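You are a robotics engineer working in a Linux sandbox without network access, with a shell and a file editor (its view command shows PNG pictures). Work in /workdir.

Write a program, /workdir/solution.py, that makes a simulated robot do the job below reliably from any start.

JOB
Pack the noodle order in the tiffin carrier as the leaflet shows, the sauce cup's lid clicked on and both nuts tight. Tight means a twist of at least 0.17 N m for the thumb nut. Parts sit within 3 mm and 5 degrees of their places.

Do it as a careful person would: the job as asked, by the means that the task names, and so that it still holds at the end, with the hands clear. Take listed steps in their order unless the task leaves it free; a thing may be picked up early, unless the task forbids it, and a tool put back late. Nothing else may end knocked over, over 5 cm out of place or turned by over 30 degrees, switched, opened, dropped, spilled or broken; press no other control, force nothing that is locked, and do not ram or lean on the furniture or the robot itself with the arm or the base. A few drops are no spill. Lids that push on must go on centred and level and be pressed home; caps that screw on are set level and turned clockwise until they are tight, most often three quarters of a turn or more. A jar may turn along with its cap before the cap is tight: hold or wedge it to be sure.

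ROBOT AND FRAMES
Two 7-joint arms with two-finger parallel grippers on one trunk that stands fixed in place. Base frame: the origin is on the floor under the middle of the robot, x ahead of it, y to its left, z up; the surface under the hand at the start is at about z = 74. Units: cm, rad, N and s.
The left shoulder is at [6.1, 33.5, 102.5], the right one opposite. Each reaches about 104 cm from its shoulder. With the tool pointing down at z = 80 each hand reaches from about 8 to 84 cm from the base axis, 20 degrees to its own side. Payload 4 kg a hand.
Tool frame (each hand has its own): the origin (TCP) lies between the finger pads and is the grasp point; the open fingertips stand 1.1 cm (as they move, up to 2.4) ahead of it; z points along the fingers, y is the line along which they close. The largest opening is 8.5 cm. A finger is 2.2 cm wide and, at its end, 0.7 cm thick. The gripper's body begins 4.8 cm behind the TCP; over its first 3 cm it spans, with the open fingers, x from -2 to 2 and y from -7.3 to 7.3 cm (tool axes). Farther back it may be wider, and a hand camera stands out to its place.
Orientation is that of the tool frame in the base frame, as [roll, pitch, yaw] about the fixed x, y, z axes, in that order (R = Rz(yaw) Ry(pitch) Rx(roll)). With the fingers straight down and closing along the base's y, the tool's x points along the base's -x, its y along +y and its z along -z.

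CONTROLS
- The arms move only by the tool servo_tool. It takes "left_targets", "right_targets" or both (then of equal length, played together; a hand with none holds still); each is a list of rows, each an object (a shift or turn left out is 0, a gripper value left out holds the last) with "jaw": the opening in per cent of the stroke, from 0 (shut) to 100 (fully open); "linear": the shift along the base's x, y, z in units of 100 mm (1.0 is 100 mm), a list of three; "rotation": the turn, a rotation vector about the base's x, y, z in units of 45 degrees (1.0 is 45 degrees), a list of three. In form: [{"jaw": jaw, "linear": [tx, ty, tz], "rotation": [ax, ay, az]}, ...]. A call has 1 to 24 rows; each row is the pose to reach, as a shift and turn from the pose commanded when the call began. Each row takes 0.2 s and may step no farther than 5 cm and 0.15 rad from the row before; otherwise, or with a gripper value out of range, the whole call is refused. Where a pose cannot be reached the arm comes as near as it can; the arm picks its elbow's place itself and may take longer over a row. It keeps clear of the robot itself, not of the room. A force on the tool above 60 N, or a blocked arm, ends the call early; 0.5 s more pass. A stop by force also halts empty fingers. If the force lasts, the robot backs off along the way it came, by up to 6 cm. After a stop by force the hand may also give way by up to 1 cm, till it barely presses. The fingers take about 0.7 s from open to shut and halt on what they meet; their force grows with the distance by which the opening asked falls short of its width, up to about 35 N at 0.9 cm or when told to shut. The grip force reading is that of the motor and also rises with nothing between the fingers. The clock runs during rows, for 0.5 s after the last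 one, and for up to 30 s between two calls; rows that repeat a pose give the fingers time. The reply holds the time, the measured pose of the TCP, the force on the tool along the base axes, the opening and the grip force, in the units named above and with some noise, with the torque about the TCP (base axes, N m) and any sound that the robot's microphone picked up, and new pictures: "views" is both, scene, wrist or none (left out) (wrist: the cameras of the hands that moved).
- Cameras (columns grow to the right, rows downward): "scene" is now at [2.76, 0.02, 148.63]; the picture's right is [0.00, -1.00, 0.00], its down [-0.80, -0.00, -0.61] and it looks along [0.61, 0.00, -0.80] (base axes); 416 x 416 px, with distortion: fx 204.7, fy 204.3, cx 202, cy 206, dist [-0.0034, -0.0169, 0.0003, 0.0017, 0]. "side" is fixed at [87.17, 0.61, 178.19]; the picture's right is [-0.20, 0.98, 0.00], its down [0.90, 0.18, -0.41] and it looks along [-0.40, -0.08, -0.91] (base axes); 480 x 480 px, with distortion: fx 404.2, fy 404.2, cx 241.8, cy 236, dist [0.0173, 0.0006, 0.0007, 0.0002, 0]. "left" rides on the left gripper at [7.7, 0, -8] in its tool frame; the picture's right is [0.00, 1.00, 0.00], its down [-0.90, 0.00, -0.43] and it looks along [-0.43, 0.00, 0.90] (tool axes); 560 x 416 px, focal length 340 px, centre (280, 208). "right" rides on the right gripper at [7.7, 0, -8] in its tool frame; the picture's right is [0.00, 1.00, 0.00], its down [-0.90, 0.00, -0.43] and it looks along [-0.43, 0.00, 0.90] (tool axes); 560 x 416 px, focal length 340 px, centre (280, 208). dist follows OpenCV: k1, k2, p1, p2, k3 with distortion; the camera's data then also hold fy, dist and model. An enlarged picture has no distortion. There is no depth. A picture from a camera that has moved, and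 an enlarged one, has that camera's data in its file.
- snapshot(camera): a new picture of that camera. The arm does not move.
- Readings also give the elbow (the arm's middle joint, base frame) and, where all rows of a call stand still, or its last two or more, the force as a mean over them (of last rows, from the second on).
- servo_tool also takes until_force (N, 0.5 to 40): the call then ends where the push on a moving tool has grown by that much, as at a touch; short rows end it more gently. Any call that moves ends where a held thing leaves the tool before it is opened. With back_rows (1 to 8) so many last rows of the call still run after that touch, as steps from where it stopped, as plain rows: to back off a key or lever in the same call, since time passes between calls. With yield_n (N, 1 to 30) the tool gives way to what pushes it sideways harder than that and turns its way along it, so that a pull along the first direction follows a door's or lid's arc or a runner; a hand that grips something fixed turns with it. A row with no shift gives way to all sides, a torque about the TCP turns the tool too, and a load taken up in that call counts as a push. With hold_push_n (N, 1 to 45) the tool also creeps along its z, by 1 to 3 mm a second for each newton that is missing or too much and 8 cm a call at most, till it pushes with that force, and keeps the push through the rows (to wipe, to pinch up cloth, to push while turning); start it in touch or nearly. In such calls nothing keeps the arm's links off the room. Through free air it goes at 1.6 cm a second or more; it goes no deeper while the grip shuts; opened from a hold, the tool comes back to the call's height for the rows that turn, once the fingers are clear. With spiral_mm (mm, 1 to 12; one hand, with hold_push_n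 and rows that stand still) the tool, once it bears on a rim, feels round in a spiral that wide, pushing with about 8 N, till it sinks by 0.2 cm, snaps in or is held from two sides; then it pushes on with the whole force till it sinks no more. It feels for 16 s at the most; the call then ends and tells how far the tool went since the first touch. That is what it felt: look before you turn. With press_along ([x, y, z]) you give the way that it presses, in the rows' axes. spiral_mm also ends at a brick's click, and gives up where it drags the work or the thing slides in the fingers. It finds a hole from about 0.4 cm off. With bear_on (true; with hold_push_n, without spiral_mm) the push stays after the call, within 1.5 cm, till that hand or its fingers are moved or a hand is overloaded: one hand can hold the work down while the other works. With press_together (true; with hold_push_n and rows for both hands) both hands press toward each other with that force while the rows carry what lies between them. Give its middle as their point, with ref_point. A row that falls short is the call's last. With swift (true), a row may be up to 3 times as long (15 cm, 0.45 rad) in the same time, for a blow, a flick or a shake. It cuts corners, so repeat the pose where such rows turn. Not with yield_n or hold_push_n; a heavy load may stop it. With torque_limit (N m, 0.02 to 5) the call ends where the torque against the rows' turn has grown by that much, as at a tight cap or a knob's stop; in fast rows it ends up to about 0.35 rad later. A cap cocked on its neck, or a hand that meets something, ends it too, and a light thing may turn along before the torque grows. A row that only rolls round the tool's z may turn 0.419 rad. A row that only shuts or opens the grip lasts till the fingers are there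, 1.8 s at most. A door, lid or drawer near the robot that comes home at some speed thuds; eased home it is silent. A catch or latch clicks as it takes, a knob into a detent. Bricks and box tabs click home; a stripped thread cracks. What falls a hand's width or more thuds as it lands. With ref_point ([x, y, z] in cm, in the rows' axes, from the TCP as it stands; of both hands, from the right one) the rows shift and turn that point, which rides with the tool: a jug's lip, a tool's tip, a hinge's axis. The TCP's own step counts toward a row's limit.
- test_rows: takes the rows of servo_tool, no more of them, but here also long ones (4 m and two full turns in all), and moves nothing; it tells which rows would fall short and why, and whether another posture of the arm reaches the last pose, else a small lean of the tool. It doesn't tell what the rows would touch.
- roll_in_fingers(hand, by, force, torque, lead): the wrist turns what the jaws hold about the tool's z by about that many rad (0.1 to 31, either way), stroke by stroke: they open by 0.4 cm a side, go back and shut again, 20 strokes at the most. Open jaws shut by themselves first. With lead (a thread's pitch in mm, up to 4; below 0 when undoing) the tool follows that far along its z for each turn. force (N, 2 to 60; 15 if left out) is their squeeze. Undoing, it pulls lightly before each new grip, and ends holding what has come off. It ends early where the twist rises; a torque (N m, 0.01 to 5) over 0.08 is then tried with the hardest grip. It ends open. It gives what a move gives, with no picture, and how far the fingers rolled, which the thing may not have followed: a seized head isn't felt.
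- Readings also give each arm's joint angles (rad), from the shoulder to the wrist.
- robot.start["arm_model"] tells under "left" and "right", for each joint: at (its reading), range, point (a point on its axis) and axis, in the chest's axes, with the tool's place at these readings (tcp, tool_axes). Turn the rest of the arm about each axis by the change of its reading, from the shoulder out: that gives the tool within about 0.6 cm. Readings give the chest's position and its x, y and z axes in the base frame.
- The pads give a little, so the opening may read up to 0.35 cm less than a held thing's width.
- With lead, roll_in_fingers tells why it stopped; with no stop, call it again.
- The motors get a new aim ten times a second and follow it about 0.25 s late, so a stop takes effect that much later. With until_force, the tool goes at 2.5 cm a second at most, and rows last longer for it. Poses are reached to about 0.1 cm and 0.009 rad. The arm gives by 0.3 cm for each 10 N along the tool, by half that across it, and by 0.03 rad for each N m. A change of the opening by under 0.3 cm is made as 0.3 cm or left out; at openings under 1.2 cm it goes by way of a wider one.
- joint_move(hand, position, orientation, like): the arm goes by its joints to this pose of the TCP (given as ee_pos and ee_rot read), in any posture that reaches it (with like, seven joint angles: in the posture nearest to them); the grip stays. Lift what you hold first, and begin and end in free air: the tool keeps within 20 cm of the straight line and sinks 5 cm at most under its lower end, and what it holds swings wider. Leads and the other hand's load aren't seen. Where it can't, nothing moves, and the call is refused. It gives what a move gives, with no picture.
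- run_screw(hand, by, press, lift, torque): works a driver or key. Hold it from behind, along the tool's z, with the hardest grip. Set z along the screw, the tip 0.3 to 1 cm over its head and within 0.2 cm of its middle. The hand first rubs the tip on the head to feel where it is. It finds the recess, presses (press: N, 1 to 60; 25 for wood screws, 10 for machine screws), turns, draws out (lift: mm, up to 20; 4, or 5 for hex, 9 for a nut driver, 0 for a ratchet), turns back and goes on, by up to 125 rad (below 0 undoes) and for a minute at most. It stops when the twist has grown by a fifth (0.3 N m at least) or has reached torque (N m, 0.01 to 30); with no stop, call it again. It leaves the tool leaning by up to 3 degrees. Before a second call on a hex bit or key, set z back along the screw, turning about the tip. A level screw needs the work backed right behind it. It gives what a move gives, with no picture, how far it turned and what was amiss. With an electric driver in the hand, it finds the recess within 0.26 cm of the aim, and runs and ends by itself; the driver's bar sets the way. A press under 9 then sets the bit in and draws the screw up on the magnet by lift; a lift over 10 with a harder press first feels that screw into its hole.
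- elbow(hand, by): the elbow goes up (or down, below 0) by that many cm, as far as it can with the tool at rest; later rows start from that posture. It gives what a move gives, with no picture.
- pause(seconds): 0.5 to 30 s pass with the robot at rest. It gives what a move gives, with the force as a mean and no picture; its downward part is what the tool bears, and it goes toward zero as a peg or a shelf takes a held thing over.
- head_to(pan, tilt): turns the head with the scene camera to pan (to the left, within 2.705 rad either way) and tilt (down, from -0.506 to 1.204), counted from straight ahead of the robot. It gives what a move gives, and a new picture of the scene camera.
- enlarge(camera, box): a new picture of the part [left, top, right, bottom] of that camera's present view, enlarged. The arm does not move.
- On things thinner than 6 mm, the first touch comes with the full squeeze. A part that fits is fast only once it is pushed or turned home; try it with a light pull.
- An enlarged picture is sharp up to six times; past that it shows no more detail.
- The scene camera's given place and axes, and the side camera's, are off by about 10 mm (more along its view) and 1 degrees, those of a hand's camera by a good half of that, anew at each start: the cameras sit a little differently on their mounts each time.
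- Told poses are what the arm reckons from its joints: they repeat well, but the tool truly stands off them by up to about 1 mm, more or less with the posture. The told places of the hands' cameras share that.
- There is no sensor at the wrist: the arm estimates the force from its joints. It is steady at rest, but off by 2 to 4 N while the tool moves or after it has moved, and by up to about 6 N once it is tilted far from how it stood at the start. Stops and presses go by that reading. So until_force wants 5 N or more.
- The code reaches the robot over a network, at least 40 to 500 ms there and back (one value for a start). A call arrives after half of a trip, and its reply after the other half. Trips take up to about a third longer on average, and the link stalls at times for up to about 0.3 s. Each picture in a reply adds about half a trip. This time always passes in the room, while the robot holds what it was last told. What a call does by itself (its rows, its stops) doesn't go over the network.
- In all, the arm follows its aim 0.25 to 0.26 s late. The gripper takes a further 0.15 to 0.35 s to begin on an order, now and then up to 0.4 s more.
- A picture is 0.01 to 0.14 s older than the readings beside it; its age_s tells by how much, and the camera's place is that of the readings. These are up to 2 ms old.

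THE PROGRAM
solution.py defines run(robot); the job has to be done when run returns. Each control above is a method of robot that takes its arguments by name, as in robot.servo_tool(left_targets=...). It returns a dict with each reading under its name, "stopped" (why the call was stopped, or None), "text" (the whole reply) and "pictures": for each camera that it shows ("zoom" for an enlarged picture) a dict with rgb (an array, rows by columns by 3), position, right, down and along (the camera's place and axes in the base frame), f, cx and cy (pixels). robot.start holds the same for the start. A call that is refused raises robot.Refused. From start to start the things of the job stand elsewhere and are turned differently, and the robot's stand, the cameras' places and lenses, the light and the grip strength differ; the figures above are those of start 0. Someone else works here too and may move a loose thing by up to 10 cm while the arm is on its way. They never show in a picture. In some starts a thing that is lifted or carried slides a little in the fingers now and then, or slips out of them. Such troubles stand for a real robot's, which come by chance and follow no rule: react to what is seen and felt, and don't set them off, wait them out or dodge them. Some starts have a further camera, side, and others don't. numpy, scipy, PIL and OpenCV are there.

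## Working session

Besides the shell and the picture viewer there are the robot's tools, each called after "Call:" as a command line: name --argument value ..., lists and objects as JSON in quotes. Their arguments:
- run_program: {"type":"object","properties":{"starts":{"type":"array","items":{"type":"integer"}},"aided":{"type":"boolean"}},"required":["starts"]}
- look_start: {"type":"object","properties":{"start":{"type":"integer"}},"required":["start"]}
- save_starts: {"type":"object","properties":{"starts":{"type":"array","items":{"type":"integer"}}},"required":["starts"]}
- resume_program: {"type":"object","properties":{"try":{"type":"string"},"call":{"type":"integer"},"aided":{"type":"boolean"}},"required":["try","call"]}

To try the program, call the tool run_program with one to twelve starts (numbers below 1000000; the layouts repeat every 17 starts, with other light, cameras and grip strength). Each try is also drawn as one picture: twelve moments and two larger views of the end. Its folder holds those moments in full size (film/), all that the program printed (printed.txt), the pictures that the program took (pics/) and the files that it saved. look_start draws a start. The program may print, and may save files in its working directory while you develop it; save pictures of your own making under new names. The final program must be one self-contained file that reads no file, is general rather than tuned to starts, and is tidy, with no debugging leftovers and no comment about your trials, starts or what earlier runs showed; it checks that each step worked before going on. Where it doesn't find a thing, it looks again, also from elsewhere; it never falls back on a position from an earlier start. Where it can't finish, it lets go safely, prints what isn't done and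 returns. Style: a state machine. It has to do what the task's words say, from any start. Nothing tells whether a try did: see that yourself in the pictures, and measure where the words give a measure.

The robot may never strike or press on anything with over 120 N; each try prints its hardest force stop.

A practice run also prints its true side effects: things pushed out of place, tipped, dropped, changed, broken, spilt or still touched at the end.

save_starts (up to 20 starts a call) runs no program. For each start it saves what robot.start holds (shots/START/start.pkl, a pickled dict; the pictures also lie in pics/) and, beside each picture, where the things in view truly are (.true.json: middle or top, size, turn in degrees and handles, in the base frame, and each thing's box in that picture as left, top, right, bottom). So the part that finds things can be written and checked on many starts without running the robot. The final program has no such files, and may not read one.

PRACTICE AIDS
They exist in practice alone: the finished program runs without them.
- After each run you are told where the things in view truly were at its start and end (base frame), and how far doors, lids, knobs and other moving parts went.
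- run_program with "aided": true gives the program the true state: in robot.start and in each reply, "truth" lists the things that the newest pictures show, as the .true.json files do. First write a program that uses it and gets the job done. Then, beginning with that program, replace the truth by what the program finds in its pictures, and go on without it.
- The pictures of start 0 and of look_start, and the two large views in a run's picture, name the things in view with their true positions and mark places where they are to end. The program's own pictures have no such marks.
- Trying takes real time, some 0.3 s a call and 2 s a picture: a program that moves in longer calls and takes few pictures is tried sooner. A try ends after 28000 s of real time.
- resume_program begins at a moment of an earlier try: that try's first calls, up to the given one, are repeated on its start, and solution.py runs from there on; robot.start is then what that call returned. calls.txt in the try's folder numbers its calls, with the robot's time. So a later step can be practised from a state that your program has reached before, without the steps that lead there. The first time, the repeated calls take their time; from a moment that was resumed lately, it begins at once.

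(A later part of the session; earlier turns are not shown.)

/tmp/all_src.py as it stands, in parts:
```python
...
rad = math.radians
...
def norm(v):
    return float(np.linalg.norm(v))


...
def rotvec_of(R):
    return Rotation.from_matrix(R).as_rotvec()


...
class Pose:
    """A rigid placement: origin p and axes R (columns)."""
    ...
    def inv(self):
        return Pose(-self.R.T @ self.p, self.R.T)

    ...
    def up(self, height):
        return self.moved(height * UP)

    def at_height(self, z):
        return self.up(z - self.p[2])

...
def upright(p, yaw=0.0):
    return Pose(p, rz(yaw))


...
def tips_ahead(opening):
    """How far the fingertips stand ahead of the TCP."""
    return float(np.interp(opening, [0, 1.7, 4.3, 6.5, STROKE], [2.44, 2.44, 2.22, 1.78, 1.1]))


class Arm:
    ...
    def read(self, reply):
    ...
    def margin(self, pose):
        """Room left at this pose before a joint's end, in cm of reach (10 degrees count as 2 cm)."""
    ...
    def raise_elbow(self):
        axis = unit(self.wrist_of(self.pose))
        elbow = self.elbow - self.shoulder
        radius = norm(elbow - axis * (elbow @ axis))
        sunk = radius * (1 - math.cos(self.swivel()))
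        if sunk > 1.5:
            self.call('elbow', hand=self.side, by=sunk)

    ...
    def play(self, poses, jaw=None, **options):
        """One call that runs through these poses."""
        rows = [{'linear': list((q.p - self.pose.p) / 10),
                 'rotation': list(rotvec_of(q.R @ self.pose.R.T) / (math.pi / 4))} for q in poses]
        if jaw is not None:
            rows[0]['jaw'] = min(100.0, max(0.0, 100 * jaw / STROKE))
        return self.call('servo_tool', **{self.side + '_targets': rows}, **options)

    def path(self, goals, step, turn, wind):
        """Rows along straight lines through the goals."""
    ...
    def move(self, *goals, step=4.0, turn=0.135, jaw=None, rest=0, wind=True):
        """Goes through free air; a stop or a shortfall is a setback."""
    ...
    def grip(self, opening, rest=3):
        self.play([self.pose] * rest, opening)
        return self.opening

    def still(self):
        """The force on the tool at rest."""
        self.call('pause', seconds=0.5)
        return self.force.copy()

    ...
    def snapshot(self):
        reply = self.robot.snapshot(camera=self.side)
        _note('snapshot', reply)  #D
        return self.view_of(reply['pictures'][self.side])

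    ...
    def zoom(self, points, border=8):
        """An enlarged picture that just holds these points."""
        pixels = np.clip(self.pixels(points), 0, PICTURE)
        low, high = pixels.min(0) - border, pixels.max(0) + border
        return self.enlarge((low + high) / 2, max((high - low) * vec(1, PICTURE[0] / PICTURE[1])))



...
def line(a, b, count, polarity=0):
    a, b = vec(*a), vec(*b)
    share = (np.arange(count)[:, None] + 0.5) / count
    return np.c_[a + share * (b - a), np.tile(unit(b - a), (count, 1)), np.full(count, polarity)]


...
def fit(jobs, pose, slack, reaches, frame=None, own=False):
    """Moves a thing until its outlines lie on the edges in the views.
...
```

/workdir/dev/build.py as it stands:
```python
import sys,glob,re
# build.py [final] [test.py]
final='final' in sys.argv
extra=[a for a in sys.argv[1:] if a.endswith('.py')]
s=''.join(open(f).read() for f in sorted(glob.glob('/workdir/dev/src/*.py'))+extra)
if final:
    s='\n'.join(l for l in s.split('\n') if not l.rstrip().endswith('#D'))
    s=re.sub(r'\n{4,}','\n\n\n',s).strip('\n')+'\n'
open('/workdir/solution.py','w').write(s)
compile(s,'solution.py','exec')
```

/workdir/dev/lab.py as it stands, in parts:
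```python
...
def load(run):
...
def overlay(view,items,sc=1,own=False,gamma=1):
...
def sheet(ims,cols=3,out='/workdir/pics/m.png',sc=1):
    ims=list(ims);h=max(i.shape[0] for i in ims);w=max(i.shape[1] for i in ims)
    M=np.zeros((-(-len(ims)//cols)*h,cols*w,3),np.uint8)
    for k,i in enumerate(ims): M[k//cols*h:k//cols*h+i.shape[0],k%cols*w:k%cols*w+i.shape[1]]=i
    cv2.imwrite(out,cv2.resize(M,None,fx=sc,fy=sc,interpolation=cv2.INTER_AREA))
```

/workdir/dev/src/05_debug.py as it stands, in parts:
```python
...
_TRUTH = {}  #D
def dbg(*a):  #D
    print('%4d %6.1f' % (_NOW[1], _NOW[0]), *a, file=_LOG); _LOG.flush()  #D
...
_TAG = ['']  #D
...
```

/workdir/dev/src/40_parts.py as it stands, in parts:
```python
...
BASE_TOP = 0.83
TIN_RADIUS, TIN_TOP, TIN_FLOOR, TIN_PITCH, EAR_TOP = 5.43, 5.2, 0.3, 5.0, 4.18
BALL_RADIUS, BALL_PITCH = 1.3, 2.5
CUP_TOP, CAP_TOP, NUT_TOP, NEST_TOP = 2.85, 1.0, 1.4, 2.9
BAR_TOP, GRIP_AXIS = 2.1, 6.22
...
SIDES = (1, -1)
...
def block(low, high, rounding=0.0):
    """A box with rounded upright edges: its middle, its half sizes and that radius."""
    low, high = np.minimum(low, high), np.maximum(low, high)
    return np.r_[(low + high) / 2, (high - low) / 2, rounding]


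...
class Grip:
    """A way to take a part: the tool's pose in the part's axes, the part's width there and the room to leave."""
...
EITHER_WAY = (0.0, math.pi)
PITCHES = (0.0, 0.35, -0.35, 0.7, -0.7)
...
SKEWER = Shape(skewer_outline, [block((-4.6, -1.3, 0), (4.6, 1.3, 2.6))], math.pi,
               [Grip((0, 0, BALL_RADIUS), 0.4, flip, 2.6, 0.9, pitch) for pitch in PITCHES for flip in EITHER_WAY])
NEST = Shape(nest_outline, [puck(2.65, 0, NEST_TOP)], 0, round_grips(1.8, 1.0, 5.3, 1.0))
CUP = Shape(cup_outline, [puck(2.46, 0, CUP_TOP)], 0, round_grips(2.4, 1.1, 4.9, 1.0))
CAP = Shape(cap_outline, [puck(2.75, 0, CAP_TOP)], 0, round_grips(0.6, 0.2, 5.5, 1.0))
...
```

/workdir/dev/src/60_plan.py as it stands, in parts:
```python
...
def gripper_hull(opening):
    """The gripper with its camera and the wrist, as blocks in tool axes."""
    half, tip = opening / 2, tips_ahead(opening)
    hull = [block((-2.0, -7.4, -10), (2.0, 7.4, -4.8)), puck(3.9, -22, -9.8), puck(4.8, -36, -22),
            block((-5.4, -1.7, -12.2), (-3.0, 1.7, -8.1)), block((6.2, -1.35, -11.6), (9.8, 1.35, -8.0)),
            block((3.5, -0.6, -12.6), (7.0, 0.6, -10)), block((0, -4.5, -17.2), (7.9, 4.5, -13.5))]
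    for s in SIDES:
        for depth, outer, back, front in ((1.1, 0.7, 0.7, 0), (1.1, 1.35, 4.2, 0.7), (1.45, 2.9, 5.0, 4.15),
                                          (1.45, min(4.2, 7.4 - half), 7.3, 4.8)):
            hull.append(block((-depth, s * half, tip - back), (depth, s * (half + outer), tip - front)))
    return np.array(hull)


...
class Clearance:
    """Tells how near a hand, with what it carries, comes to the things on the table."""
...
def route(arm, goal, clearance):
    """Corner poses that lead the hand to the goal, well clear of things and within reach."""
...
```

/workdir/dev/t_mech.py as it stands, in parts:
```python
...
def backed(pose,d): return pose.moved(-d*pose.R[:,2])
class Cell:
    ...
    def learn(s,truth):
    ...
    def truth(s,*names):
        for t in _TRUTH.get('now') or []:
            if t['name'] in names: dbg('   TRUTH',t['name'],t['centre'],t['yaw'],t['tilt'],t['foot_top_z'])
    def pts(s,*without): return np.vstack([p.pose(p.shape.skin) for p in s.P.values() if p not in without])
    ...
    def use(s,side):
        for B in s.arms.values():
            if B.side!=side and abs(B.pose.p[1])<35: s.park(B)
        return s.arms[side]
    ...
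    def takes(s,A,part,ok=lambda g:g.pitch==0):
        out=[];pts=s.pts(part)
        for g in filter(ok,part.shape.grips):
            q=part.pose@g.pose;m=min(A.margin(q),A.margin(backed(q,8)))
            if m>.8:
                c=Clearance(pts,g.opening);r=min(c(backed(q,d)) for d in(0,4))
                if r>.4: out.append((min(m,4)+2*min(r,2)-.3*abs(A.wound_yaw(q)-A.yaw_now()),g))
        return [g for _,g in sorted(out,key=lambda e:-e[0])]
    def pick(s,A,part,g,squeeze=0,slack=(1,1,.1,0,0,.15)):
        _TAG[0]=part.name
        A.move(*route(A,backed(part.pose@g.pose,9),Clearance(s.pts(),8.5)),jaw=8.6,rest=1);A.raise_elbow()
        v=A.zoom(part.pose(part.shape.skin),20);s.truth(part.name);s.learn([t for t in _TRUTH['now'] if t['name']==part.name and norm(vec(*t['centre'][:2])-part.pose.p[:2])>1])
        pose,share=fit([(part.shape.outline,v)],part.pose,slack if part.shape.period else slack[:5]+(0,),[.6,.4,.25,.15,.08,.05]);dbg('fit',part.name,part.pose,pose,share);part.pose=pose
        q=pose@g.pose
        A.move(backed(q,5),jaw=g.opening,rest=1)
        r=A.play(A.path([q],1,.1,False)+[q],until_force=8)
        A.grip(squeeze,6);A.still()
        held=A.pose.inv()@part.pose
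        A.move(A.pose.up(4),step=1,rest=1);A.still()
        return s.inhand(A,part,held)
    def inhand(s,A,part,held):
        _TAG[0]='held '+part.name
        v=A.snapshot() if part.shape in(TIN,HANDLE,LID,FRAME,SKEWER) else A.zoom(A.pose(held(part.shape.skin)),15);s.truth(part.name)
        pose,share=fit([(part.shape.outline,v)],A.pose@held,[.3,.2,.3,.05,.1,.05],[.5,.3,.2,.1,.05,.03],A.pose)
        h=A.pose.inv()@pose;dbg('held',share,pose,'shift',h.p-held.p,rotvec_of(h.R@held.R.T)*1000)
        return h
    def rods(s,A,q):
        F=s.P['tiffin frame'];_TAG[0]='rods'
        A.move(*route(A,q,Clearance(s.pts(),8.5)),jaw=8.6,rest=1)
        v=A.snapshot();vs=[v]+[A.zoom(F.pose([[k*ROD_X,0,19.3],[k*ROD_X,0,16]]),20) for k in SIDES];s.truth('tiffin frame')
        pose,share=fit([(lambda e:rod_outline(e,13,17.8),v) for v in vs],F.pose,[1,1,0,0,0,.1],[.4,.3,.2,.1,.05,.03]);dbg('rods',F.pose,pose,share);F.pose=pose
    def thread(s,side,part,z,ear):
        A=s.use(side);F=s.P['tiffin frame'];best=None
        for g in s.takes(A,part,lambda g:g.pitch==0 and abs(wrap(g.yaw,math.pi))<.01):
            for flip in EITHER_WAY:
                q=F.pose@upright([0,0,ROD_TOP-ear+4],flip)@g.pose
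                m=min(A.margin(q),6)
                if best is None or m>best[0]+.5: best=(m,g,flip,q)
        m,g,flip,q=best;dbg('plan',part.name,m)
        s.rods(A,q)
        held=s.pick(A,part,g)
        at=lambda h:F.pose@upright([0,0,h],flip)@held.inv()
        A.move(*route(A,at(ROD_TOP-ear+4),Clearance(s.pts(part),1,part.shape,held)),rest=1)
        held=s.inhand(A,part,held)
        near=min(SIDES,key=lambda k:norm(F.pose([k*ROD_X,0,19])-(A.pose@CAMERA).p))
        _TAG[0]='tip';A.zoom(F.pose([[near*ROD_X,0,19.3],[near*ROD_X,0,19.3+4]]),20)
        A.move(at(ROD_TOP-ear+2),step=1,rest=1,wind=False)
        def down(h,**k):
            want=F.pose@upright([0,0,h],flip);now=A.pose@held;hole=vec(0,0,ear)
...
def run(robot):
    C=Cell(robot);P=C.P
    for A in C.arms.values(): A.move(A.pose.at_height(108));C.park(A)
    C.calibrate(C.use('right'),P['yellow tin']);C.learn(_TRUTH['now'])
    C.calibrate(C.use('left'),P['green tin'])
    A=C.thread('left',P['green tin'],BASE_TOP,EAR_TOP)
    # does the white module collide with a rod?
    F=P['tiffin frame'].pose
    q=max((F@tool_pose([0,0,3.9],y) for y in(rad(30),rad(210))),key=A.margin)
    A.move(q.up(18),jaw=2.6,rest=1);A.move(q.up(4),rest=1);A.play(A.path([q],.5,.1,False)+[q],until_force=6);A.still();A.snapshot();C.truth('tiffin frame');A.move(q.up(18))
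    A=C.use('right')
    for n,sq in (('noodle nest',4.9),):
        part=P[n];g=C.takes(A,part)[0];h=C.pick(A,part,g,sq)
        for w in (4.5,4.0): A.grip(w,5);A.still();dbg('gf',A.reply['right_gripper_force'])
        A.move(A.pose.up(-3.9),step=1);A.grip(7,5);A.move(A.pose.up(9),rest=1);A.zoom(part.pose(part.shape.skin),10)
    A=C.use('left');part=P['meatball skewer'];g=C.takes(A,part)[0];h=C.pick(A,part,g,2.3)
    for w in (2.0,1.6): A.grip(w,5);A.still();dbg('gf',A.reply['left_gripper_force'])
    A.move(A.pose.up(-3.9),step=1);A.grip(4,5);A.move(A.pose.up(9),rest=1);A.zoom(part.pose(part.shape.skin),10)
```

View /workdir/pics/m.png

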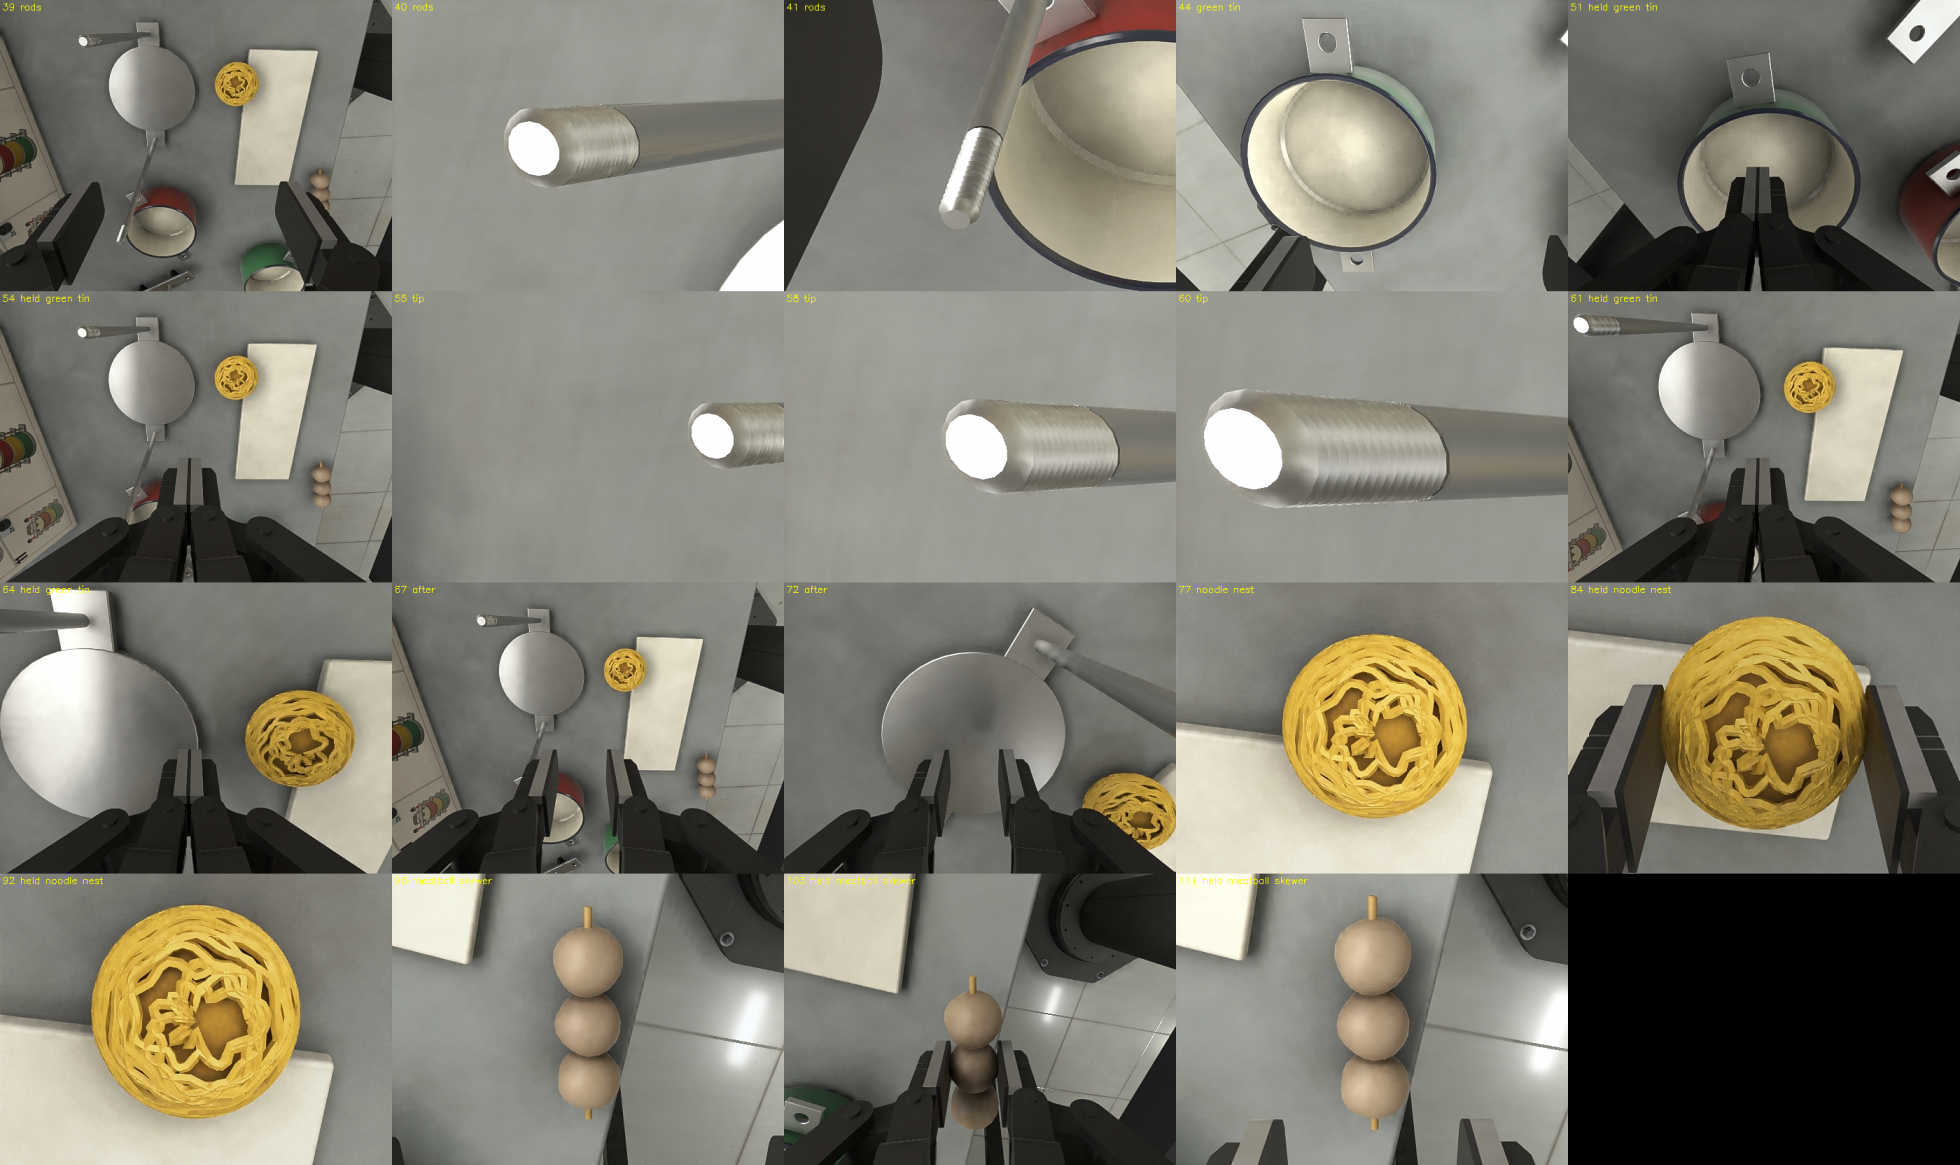

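```bash
cd /workdir/dev
python3 - <<'EOF'
p='src/40_parts.py'
s=open(p).read()
s=s.replace("[Grip((0, 0, BALL_RADIUS), 0.4, flip, 2.6, 0.9, pitch) for pitch in PITCHES for flip in EITHER_WAY])","[Grip((0, 0, BALL_RADIUS), 0.85, flip + s * 0.32, 2.5, 1.0, pitch)\n                for pitch in PITCHES for flip in EITHER_WAY for s in SIDES])")
s=s.replace("BALL_RADIUS, BALL_PITCH = 1.3, 2.5","BALL_RADIUS, BALL_PITCH = 1.27, 2.45")
s=s.replace("5.3, 1.0))","5.2, 1.0))")
open(p,'w').write(s)
p='src/60_plan.py'
s=open(p).read()
s=s.replace("(7.9, 4.5, -13.5)","(7.9, 4.5, -14.1)").replace("block((6.2, -1.35, -11.6), (9.8, 1.35, -8.0))","block((6.2, -1.25, -11.6), (9.8, 1.25, -8.0))").replace("block((-5.4, -1.7, -12.2), (-3.0, 1.7, -8.1))","block((-5.4, -1.6, -12.2), (-3.0, 1.6, -8.1))")
open(p,'w').write(s)
s=open('t_mech.py').read()
a=s.index('    def pick(');b=s.index('    def inhand')
s=s[:a]+'''    def pick(s,A,part,g,squeeze=0,slack=(1,1,.1,0,0,.15)):
        for k in range(3):
            _TAG[0]=part.name
            A.move(*route(A,backed(part.pose@g.pose,9),Clearance(s.pts(),8.5)),jaw=8.6,rest=1);A.raise_elbow()
            v=A.zoom(part.pose(part.shape.skin),20);s.truth(part.name)
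            sl=slack if part.shape.period else slack[:5]+(0,)
            pose,share=fit([(part.shape.outline,v)],part.pose,sl,[.6,.4,.25,.15,.08,.05]);dbg('fit',part.name,part.pose,pose,share);part.pose=pose
            q=pose@g.pose;up=part.pose.p[2]+part.shape.height+.8+tips_ahead(g.opening)-q.p[2]
            A.move(q.up(up),jaw=g.opening,rest=3)
            v=A.zoom(part.pose(part.shape.skin),20)
            pose,share=fit([(part.shape.outline,v)],part.pose,sl,[.3,.15,.08,.05]);dbg('late fit',pose,share)
            if share>.4 and norm(pose.p-part.pose.p)<.6: break
            A.move(q.up(9));A.snapshot();s.learn([t for t in _TRUTH['now'] if t['name']==part.name])
        part.pose=pose;q=pose@g.pose
        r=A.play(A.path([q],1,.1,False)+[q],until_force=8)
        A.grip(squeeze,6)
        held=A.pose.inv()@part.pose
        A.move(A.pose.up(4),step=1,rest=1)
        return s.inhand(A,part,held)
    def setin(s,side,part,z,squeeze,release,ok=lambda g:True,theta=None,touch=0,tcp=None):
        A=s.use(side);F=s.P['tiffin frame'];best=None
        for g in s.takes(A,part,lambda g:g.pitch==0 and ok(g))[:4]:
            yaws=EITHER_WAY if theta is None else [k*rad(theta)+f-g.yaw for k in SIDES for f in EITHER_WAY]
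            for y in yaws:
                m=min(A.margin(F.pose@upright([0,0,22],y)@g.pose),4)
                if best is None or m>best[0]+.5: best=(m,g,y)
        m,g,y=best;dbg('plan',part.name,m)
        held=s.pick(A,part,g,squeeze)
        if part.shape is not SKEWER: held=Pose(held.p,g.pose.inv().R)
        at=lambda h:F.pose@upright([0,0,h],y)@held.inv()
        A.move(*route(A,at(20.5),Clearance(s.pts(part),g.width,part.shape,held)),rest=1)
        goal=at(z)
        if tcp: goal=goal.at_height(74+tcp)
        A.move(goal.up(3.5),step=2,rest=1,wind=False);_TAG[0]='over '+part.name;A.snapshot();A.still()
        goal=Pose(goal.p,A.pose.R).up(-touch)
        A.play(A.path([goal],.5,.1,False)+[goal]*2,until_force=6);dbg('bottom at',(A.pose@held).p[2]-74);A.snapshot();s.truth(part.name)
        if part.shape is CAP:
            A.play([A.pose]*12,hold_push_n=20);dbg('pressed',(A.pose@held).p[2]-74);A.snapshot();s.truth(part.name,'chilli sauce cup')
        A.grip(release,5);part.packed=True;part.pose=F.pose@upright([0,0,z],y)
        A.move(A.pose.up(4),step=1,rest=1,wind=False);A.snapshot();s.truth(part.name)
        A.move(A.pose.at_height(max(A.pose.p[2],97)),rest=1,wind=False);A.snapshot();s.truth(part.name,'tiffin frame')
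'''+s[b:]
a=s.index('    # does the white')
s=s[:a]+'''    C.setin('left',P['meatball skewer'],1.1,2.2,3.3,tcp=5.45)
    C.thread('right',P['yellow tin'],BASE_TOP+5,EAR_TOP)
    C.setin('right',P['noodle nest'],BASE_TOP+5.3,4.9,6.1,theta=45,touch=.2)
    C.thread('left',P['red tin'],BASE_TOP+10,EAR_TOP)
    C.setin('right',P['chilli sauce cup'],BASE_TOP+10.3,4.5,5.9,theta=30,touch=.5)
    C.setin('right',P['cup lid'],BASE_TOP+10.3+2.0,5.0,6.3,theta=30,touch=.5)
    C.setin('right',P['tiffin lid'],BASE_TOP+14.8,0,4,theta=30,touch=.6)
    C.thread('left',P['carrying handle'],BASE_TOP+15,BAR_TOP)
    C.use('right')
    dbg('STATE',{k:(A.mount.p.round(4).tolist(),rotvec_of(A.mount.R).round(5).tolist()) for k,A in C.arms.items()},P['tiffin frame'].pose)
'''
open('t_mech.py','w').write(s)
EOF
cd .. && python3 dev/build.py dev/t_mech.py
```

```text
(no output)
```

Call:
run_program --starts '[1]' --aided true

```text
start 1: the program crashed; ended at 333 s after 206 calls; force stops 0; side effects: none; picture: runs/014_start1/film.png
truly, at the start (base frame, cm): tiffin frame middle [61.9, -5.2, 83.6], turned -93.0 degrees; green tin middle [43.9, 29.0, 76.6], turned -113.0 degrees; yellow tin middle [60.0, -25.6, 76.6], turned -78.0 degrees; red tin middle [62.5, 15.4, 76.6], turned -64.0 degrees; meatball skewer middle [37.1, 12.1, 75.3], turned -79.0 degrees; noodle nest middle [51.1, -5.8, 75.9], turned -116.0 degrees; chilli sauce cup middle [52.0, -41.4, 75.4], turned -110.0 degrees; tiffin lid middle [44.4, -24.6, 75.2], turned 158.0 degrees; carrying handle middle [65.4, 33.6, 77.5], turned 31.0 degrees; cup lid middle [75.4, -33.5, 74.5], turned 173.0 degrees; thumb nut middle [76.4, -41.6, 74.7], turned 109.0 degrees; thumb nut middle [67.8, -37.7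, 74.7], turned -28.0 degrees; serving board middle [45.8, 0.5, 74.4], turned -94.0 degrees
truly, at the end (base frame, cm): tiffin frame middle [61.9, -5.2, 83.6], turned -94.0 degrees; green tin middle [62.0, -5.2, 77.4], turned 86.0 degrees; yellow tin middle [61.9, -5.1, 82.2], turned 86.0 degrees; red tin middle [62.0, -5.2, 87.0], turned 86.0 degrees; meatball skewer middle [61.9, -5.0, 76.8], turned -93.0 degrees; noodle nest middle [62.2, -5.2, 81.7], turned -142.0 degrees; chilli sauce cup middle [62.0, -5.0, 86.5], turned -123.0 degrees; tiffin lid middle [44.4, -24.6, 75.2], turned 158.0 degrees; carrying handle middle [65.4, 33.6, 77.5], turned 31.0 degrees; cup lid middle [62.0, -5.0, 87.7], turned 176.0 degrees; thumb nut middle [76.4, -41.6, 74.7], turned 109.0 degrees; thumb nut middle [67.8, -37.7, 74.7], turned -28.0 degrees; serving board middle [45.8, 0.5, 74.4], turned -94.0 degrees; leaflet middle [88.3, -2.5, 87.3], turned -88.0 degrees
Traceback (most recent call last):
  File "solution.py", line 968, in run
    C.setin('right',P['cup lid'],BASE_TOP+10.3+2.0,5.0,6.3,theta=30,touch=.5)
    ~~~~~~~^^^^^^^^^^^^^^^^^^^^^^^^^^^^^^^^^^^^^^^^^^^^^^^^^^^^^^^^^^^^^^^^^^
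  File "solution.py", line 916, in setin
    A.move(A.pose.up(4),step=1,rest=1,wind=False);A.snapshot();s.truth(part.name)
    ~~~~~~^^^^^^^^^^^^^^^^^^^^^^^^^^^^^^^^^^^^^^^
  File "solution.py", line 272, in move
    raise Setback('the %s arm fell short' % self.side)
<run_path>.Setback: the right arm fell short
```

```bash
cd /workdir/dev && cat > lg.sh <<'EOF'
#!/bin/bash
# lg.sh run from to [grep]
awk -v a=$2 -v b=$3 '$1>=a && $1<=b' /workdir/runs/$1*/log.txt | sed -E 's/q467.*sw [-0-9]*//; s/([0-9]\.[0-9]{3})[0-9]+/\1/g; s/ +/ /g; s/\[ /[/g; s/ \]/]/g' | grep -E "${4:-.}" | cut -c1-${W:-230}
EOF
chmod +x lg.sh; ./lg.sh 014 42 186 'TRUTH|fit|held|off|seat|bottom|rods|stopped|plan|sound|heard'; W=600 ./lg.sh 014 194 210; python3 - <<'EOF'
from lab import *
V=load('014_start1')
sheet([overlay(v,[]) for v in V if v.tag.startswith(('over','tip','held green'))][:30],6,sc=.58)
EOF
```

```text
 44 88.3 TRUTH green tin [43.9, 29.0, 76.6] -113.0 0 [74.0, 79.2]
 44 88.3 fit green tin <43.89 29.05 73.96 yaw -113.5 tilt 0.0> <43.91 29.03 73.97 yaw -113.4 tilt 0.0> 0.988
 46 90.5 late fit <43.90 28.97 74.00 yaw -113.4 tilt 0.0> 0.981
 50 96.9 TRUTH green tin [43.9, 29.0, 80.5] -114.0 1 [77.9, 83.2]
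 50 96.9 held 0.892 <43.85 28.92 77.94 yaw -113.3 tilt 0.6> shift [-0.03 -0.03 0.06] [-7.16 -6.75 0.3]
 53 103.9 TRUTH green tin [61.9, -5.1, 95.7] 87.0 0 [93.0, 98.4]
 53 103.9 held 0.769 <61.81 -5.09 93.18 yaw 87.8 tilt 0.4> shift [0.03 0.12 -0.08] [-10.77 1.28 -13.59]
 55 105.4 off [-0. 0.04 1.18] [2.99 -0.36 -4.84]
 57 106.8 off [-0.02 -0.03 1.81] [2.99 -0.36 -4.84]
 60 108.6 TRUTH green tin [61.9, -5.2, 90.6] 86.0 1 [88.0, 93.3]
 60 108.6 held 0.769 <61.76 -5.15 88.10 yaw 86.6 tilt 0.3> shift [-0.02 0.01 -0.] [-1.59 -2.37 -1.91]
 60 108.6 off [0. 0.09 13.87] [4.01 0.62 -2.84]
 61 115.2 l servo [56.76 -4.89 79.16] yaw 85.5 lean [-0.25 -0.99] F [-0.84 -0.96 5.24] Tz 0.13 op 0.48 20.1 stopped in row 16 (left hand): the force on the tool changed by as much as was asked; the commanded pose now lies on the r
 61 115.2 seat at 0.884
 63 116.3 TRUTH green tin [62.0, -5.3, 77.5] 86.0 1 [74.8, 80.2]
 63 116.3 held 0.646 <61.90 -5.11 74.81 yaw 88.0 tilt 2.5> shift [-0.14 -0.01 0.07] [-9.9 -41.95 -25.22]
 66 120.8 TRUTH tiffin frame [61.9, -5.2, 83.6] -94.0 0 [74.0, 93.3]
 66 120.8 TRUTH green tin [62.0, -5.3, 77.4] 86.0 0 [74.8, 80.0]
 66 120.8 plan meatball skewer -0.465
 69 126.9 TRUTH meatball skewer [37.1, 12.1, 75.3] -79.0 0 [74.0, 76.6]
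 69 126.9 fit meatball skewer <37.10 12.10 74.00 yaw -79.0 tilt 0.0> <37.11 12.03 74.02 yaw -79.4 tilt 0.0> 0.518
 71 128.6 late fit <37.04 12.00 74.09 yaw -78.1 tilt 0.0> 0.461
 75 134.1 TRUTH meatball skewer [37.1, 12.1, 79.3] -79.0 0 [78.0, 80.6]
 75 134.1 held 0.771 <37.06 11.95 78.20 yaw -79.2 tilt 2.2> shift [0.05 0.02 -0.15] [-6.62 -37.65 20.05]
 80 144.0 bottom at 2.297
 81 144.0 TRUTH meatball skewer [61.9, -5.0, 77.3] -93.0 2 [75.8, 78.8]
 84 147.8 TRUTH meatball skewer [61.9, -5.0, 76.8] -93.0 0 [75.5, 78.1]
 86 149.4 TRUTH tiffin frame [61.9, -5.2, 83.6] -94.0 0 [74.0, 93.3]
 86 149.4 TRUTH meatball skewer [61.9, -5.0, 76.8] -93.0 0 [75.5, 78.1]
 87 155.2 plan yellow tin 6
 91 159.2 TRUTH tiffin frame [61.9, -5.2, 83.6] -94.0 0 [74.0, 93.3]
 91 159.2 rods <61.86 -5.18 74.00 yaw -93.4 tilt 0.0> <61.94 -5.25 74.00 yaw -94.0 tilt 0.0> 0.950
 94 166.2 TRUTH yellow tin [60.0, -25.6, 76.6] -78.0 0 [74.0, 79.2]
 94 166.2 fit yellow tin <60.00 -25.60 74.00 yaw -78.0 tilt 0.0> <60.01 -25.65 73.91 yaw -78.6 tilt 0.0> 1.0
 96 167.8 late fit <59.97 -25.63 73.93 yaw -78.6 tilt 0.0> 0.991
 100 174.2 TRUTH yellow tin [60.0, -25.6, 80.5] -79.0 1 [77.8, 83.2]
 100 174.2 held 0.987 <60.07 -25.69 77.89 yaw -78.4 tilt 0.7> shift [0.02 -0.09 -0.01] [8.14 3.92 -3.42]
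 103 181.4 TRUTH yellow tin [61.9, -5.3, 95.9] 85.0 0 [93.2, 98.5]
 103 181.4 held 0.818 <61.95 -5.39 93.19 yaw 85.4 tilt 0.2> shift [-0.04 -0. 0.03] [-0.77 -2.11 5.24]
 105 182.9 off [0.02 0.01 1.17] [0.16 1.17 2.05]
 107 184.3 off [-0.03 -0.02 1.79] [0.16 1.17 2.05]
 110 186.1 TRUTH yellow tin [61.8, -5.1, 90.8] 86.0 0 [88.1, 93.4]
 110 186.1 held 0.675 <61.80 -5.36 88.10 yaw 84.6 tilt 2.2> shift [-0.14 -0.08 0.02] [20.36 -31.29 24.88]
 110 186.1 off [0.01 0.06 8.89] [0.16 1.17 2.05]
 111 190.8 seat at 5.523
 113 191.9 TRUTH yellow tin [61.9, -5.2, 82.2] 86.0 0 [79.6, 84.8]
 113 191.9 held 0.763 <62.14 -5.47 79.34 yaw 84.8 tilt 2.2> shift [-0.16 0.16 0.18] [-4.76 -37.41 22.46]
 116 195.7 TRUTH tiffin frame [61.9, -5.2, 83.6] -94.0 0 [74.0, 93.3]
 116 195.7 TRUTH yellow tin [61.9, -5.2, 82.2] 86.0 0 [79.6, 84.8]
 116 195.7 plan noodle nest 4
 119 203.1 TRUTH noodle nest [51.1, -5.8, 75.9] -116.0 15 [73.6, 78.2]
 119 203.1 fit noodle nest <51.10 -5.80 74.45 yaw -116.0 tilt 0.0> <50.87 -5.92 74.46 yaw -116.0 tilt 0.0> 0.645
 121 204.8 late fit <50.88 -5.91 74.43 yaw -116.0 tilt 0.0> 0.604
 125 210.4 TRUTH noodle nest [51.0, -5.9, 79.9] -116.0 16 [77.5, 82.2]
 125 210.4 held 0.558 <50.69 -5.98 78.39 yaw -116.0 tilt 2.3> shift [0.11 -0.14 -0.03] [40.18 2.46 0.01]
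 130 219.1 bottom at 6.066
 131 219.1 TRUTH noodle nest [62.2, -5.2, 81.8] -142.0 1 [80.3, 83.3]
 134 222.6 TRUTH noodle nest [62.2, -5.3, 81.7] -142.0 0 [80.3, 83.2]
 136 224.0 TRUTH tiffin frame [61.9, -5.2, 83.6] -94.0 0 [74.0, 93.3]
 136 224.0 TRUTH noodle nest [62.2, -5.3, 81.7] -142.0 0 [80.3, 83.2]
 137 229.1 plan red tin 4.152
 142 238.3 TRUTH tiffin frame [61.9, -5.2, 83.6] -94.0 0 [74.0, 93.3]
 142 238.3 rods <61.94 -5.25 74.00 yaw -94.0 tilt 0.0> <61.85 -5.19 74.00 yaw -93.8 tilt 0.0> 0.983
 146 247.4 TRUTH red tin [62.5, 15.4, 76.6] -64.0 0 [74.0, 79.2]
 146 247.4 fit red tin <62.50 15.40 74.00 yaw -64.0 tilt 0.0> <62.53 15.38 73.97 yaw -64.1 tilt 0.0> 0.952
 148 249.1 late fit <62.52 15.36 74.01 yaw -64.0 tilt 0.0> 1.0
 152 255.5 TRUTH red tin [62.6, 15.4, 80.6] -64.0 0 [77.9, 83.2]
 152 255.5 held 0.962 <62.55 15.37 78.05 yaw -63.6 tilt 0.6> shift [-0.06 -0.07 0.01] [7.99 -4.12 -5.26]
 155 262.3 TRUTH red tin [61.8, -5.2, 95.7] 86.0 0 [93.0, 98.3]
 155 262.3 held 0.837 <61.74 -5.28 93.11 yaw 85.3 tilt 0.6> shift [-0.04 -0.08 -0.01] [6.66 -3.65 8.68]
 157 263.9 off [-0.01 0.03 1.26] [-2.34 2.67 7.13]
 159 265.2 off [0.05 -0.03 1.69] [-1.32 0.67 7.14]
 162 267.0 TRUTH red tin [61.9, -5.2, 90.8] 87.0 1 [88.1, 93.5]
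 162 267.0 held 0.839 <61.84 -5.26 88.23 yaw 86.6 tilt 0.3> shift [-0.01 -0. -0.01] [-0.23 -1.38 0.69]
 162 267.0 off [-0.07 0. 3.99] [-3.34 2.66 7.13]
 163 269.7 seat at 10.578
 165 270.8 TRUTH red tin [62.0, -5.2, 87.2] 86.0 2 [84.2, 90.2]
 165 270.8 held 0.846 <62.04 -5.34 84.60 yaw 86.3 tilt 2.5> shift [-0.11 0.1 -0.02] [-18.17 -40.25 -0.48]
 168 274.9 TRUTH tiffin frame [61.9, -5.2, 83.6] -94.0 0 [74.0, 93.3]
 168 274.9 TRUTH red tin [62.0, -5.2, 87.0] 86.0 0 [84.4, 89.6]
 169 280.5 plan chilli sauce cup 4
 171 283.5 TRUTH chilli sauce cup [52.0, -41.4, 75.4] -110.0 0 [74.0, 76.8]
 171 283.5 fit chilli sauce cup <52.00 -41.40 74.00 yaw -110.0 tilt 0.0> <52.03 -41.49 73.88 yaw -110.0 tilt 0.0> 1.0
 173 285.1 late fit <52.04 -41.49 73.88 yaw -110.0 tilt 0.0> 1.0
 177 290.5 TRUTH chilli sauce cup [52.0, -41.4, 79.4] -110.0 0 [78.0, 80.8]
 177 290.5 held 0.957 <51.95 -41.48 77.90 yaw -110.0 tilt 0.2> shift [0.01 -0.03 -0.01] [3.89 -0.31 0.01]
 182 299.6 r servo [61.86 -5.17 88.2] yaw -64.0 lean [-0.22 -0.21] F [-0.05 -1.68 6.04] Tz 0.05 op 4.8 4.2 stopped in row 10 (right hand): the force on the tool changed by as much as was asked; the commanded pose now lies on the r
 182 299.6 bottom at 10.954
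 183 299.6 TRUTH chilli sauce cup [61.8, -5.0, 86.5] -123.0 0 [85.1, 87.9]
 186 303.2 TRUTH chilli sauce cup [61.8, -5.0, 86.5] -123.0 0 [85.1, 87.9]
 194 315.2 r servo [75.36 -33.62 76.2] yaw -67.0 lean [-0.35 -0.05] F [-1. -0.51 0.84] Tz 0.00 op 5.47 21.3 
 195 316.8 r servo [75.33 -33.61 80.17] yaw -67.0 lean [-0.35 -0.05] F [1. -0.8 0.9] Tz -0.13 op 5.47 21.4 
 196 316.8 TRUTH cup lid [75.3, -33.5, 78.5] 173.0 0 [78.0, 79.0]
 196 316.8 held 1.0 <75.32 -33.62 77.91 yaw 173.0 tilt 0.6> shift [-0.03 -0.05 -0.03] [-3.39 -9.36 -0.05]
 197 321.1 r servo [61.88 -5.19 96.77] yaw -63.9 lean [0.19 -0.01] F [0.75 0.16 0.34] Tz -0.02 op 5.47 21.0 
 198 322.2 r servo [61.88 -5.21 92.88] yaw -63.9 lean [-0.14 0.03] F [0.6 -0.8 -0.5] Tz 0.16 op 5.47 21.0 
 200 323.4 r pause [61.86 -5.18 92.86] yaw -63.9 lean [-0.35 0.06] F [0.89 -1.37 -0.72] Tz 0.19 op 5.47 21.3 
 201 325.7 r servo [61.88 -5.22 89.53] yaw -63.9 lean [-0.35 0.06] F [0.5 -1.3 0.4] Tz -0.08 op 5.47 21.3 stopped in row 9 (right hand): the force on the tool changed by as much as was asked; the commanded pose now lies on the row's line, as far along as the tool got stopped in row 9 (right hand): the force on the tool changed by as much as was asked; the commanded pose now lies on the row's line, as far along as the tool got
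 201 325.7 bottom at 13.274
 202 325.7 TRUTH cup lid [61.8, -5.1, 87.8] 176.0 0 [87.3, 88.3]
 203 328.7 r servo [62.06 -5.14 87.95] yaw -63.9 lean [0.06 -0.52] F [-1.89 -1.59 13.57] Tz 0.01 op 5.47 21.3 heard: snap
 203 328.7 pressed 11.694
 204 328.7 TRUTH chilli sauce cup [62.0, -5.0, 86.5] -123.0 0 [85.1, 87.9]
 204 328.7 TRUTH cup lid [62.0, -5.0, 87.7] 176.0 0 [87.2, 88.2]
 205 331.2 r servo [62.05 -5.15 87.96] yaw -63.9 lean [0.06 -0.52] F [1.53 -2.06 1.96] Tz -0.02 op 6.27 0.1 
 206 332.8 r servo [61.88 -5.29 90.85] yaw -63.9 lean [-0.45 0.01] F [-0.9 0.3 0.] Tz 0.01 op 6.27 0.1 
```

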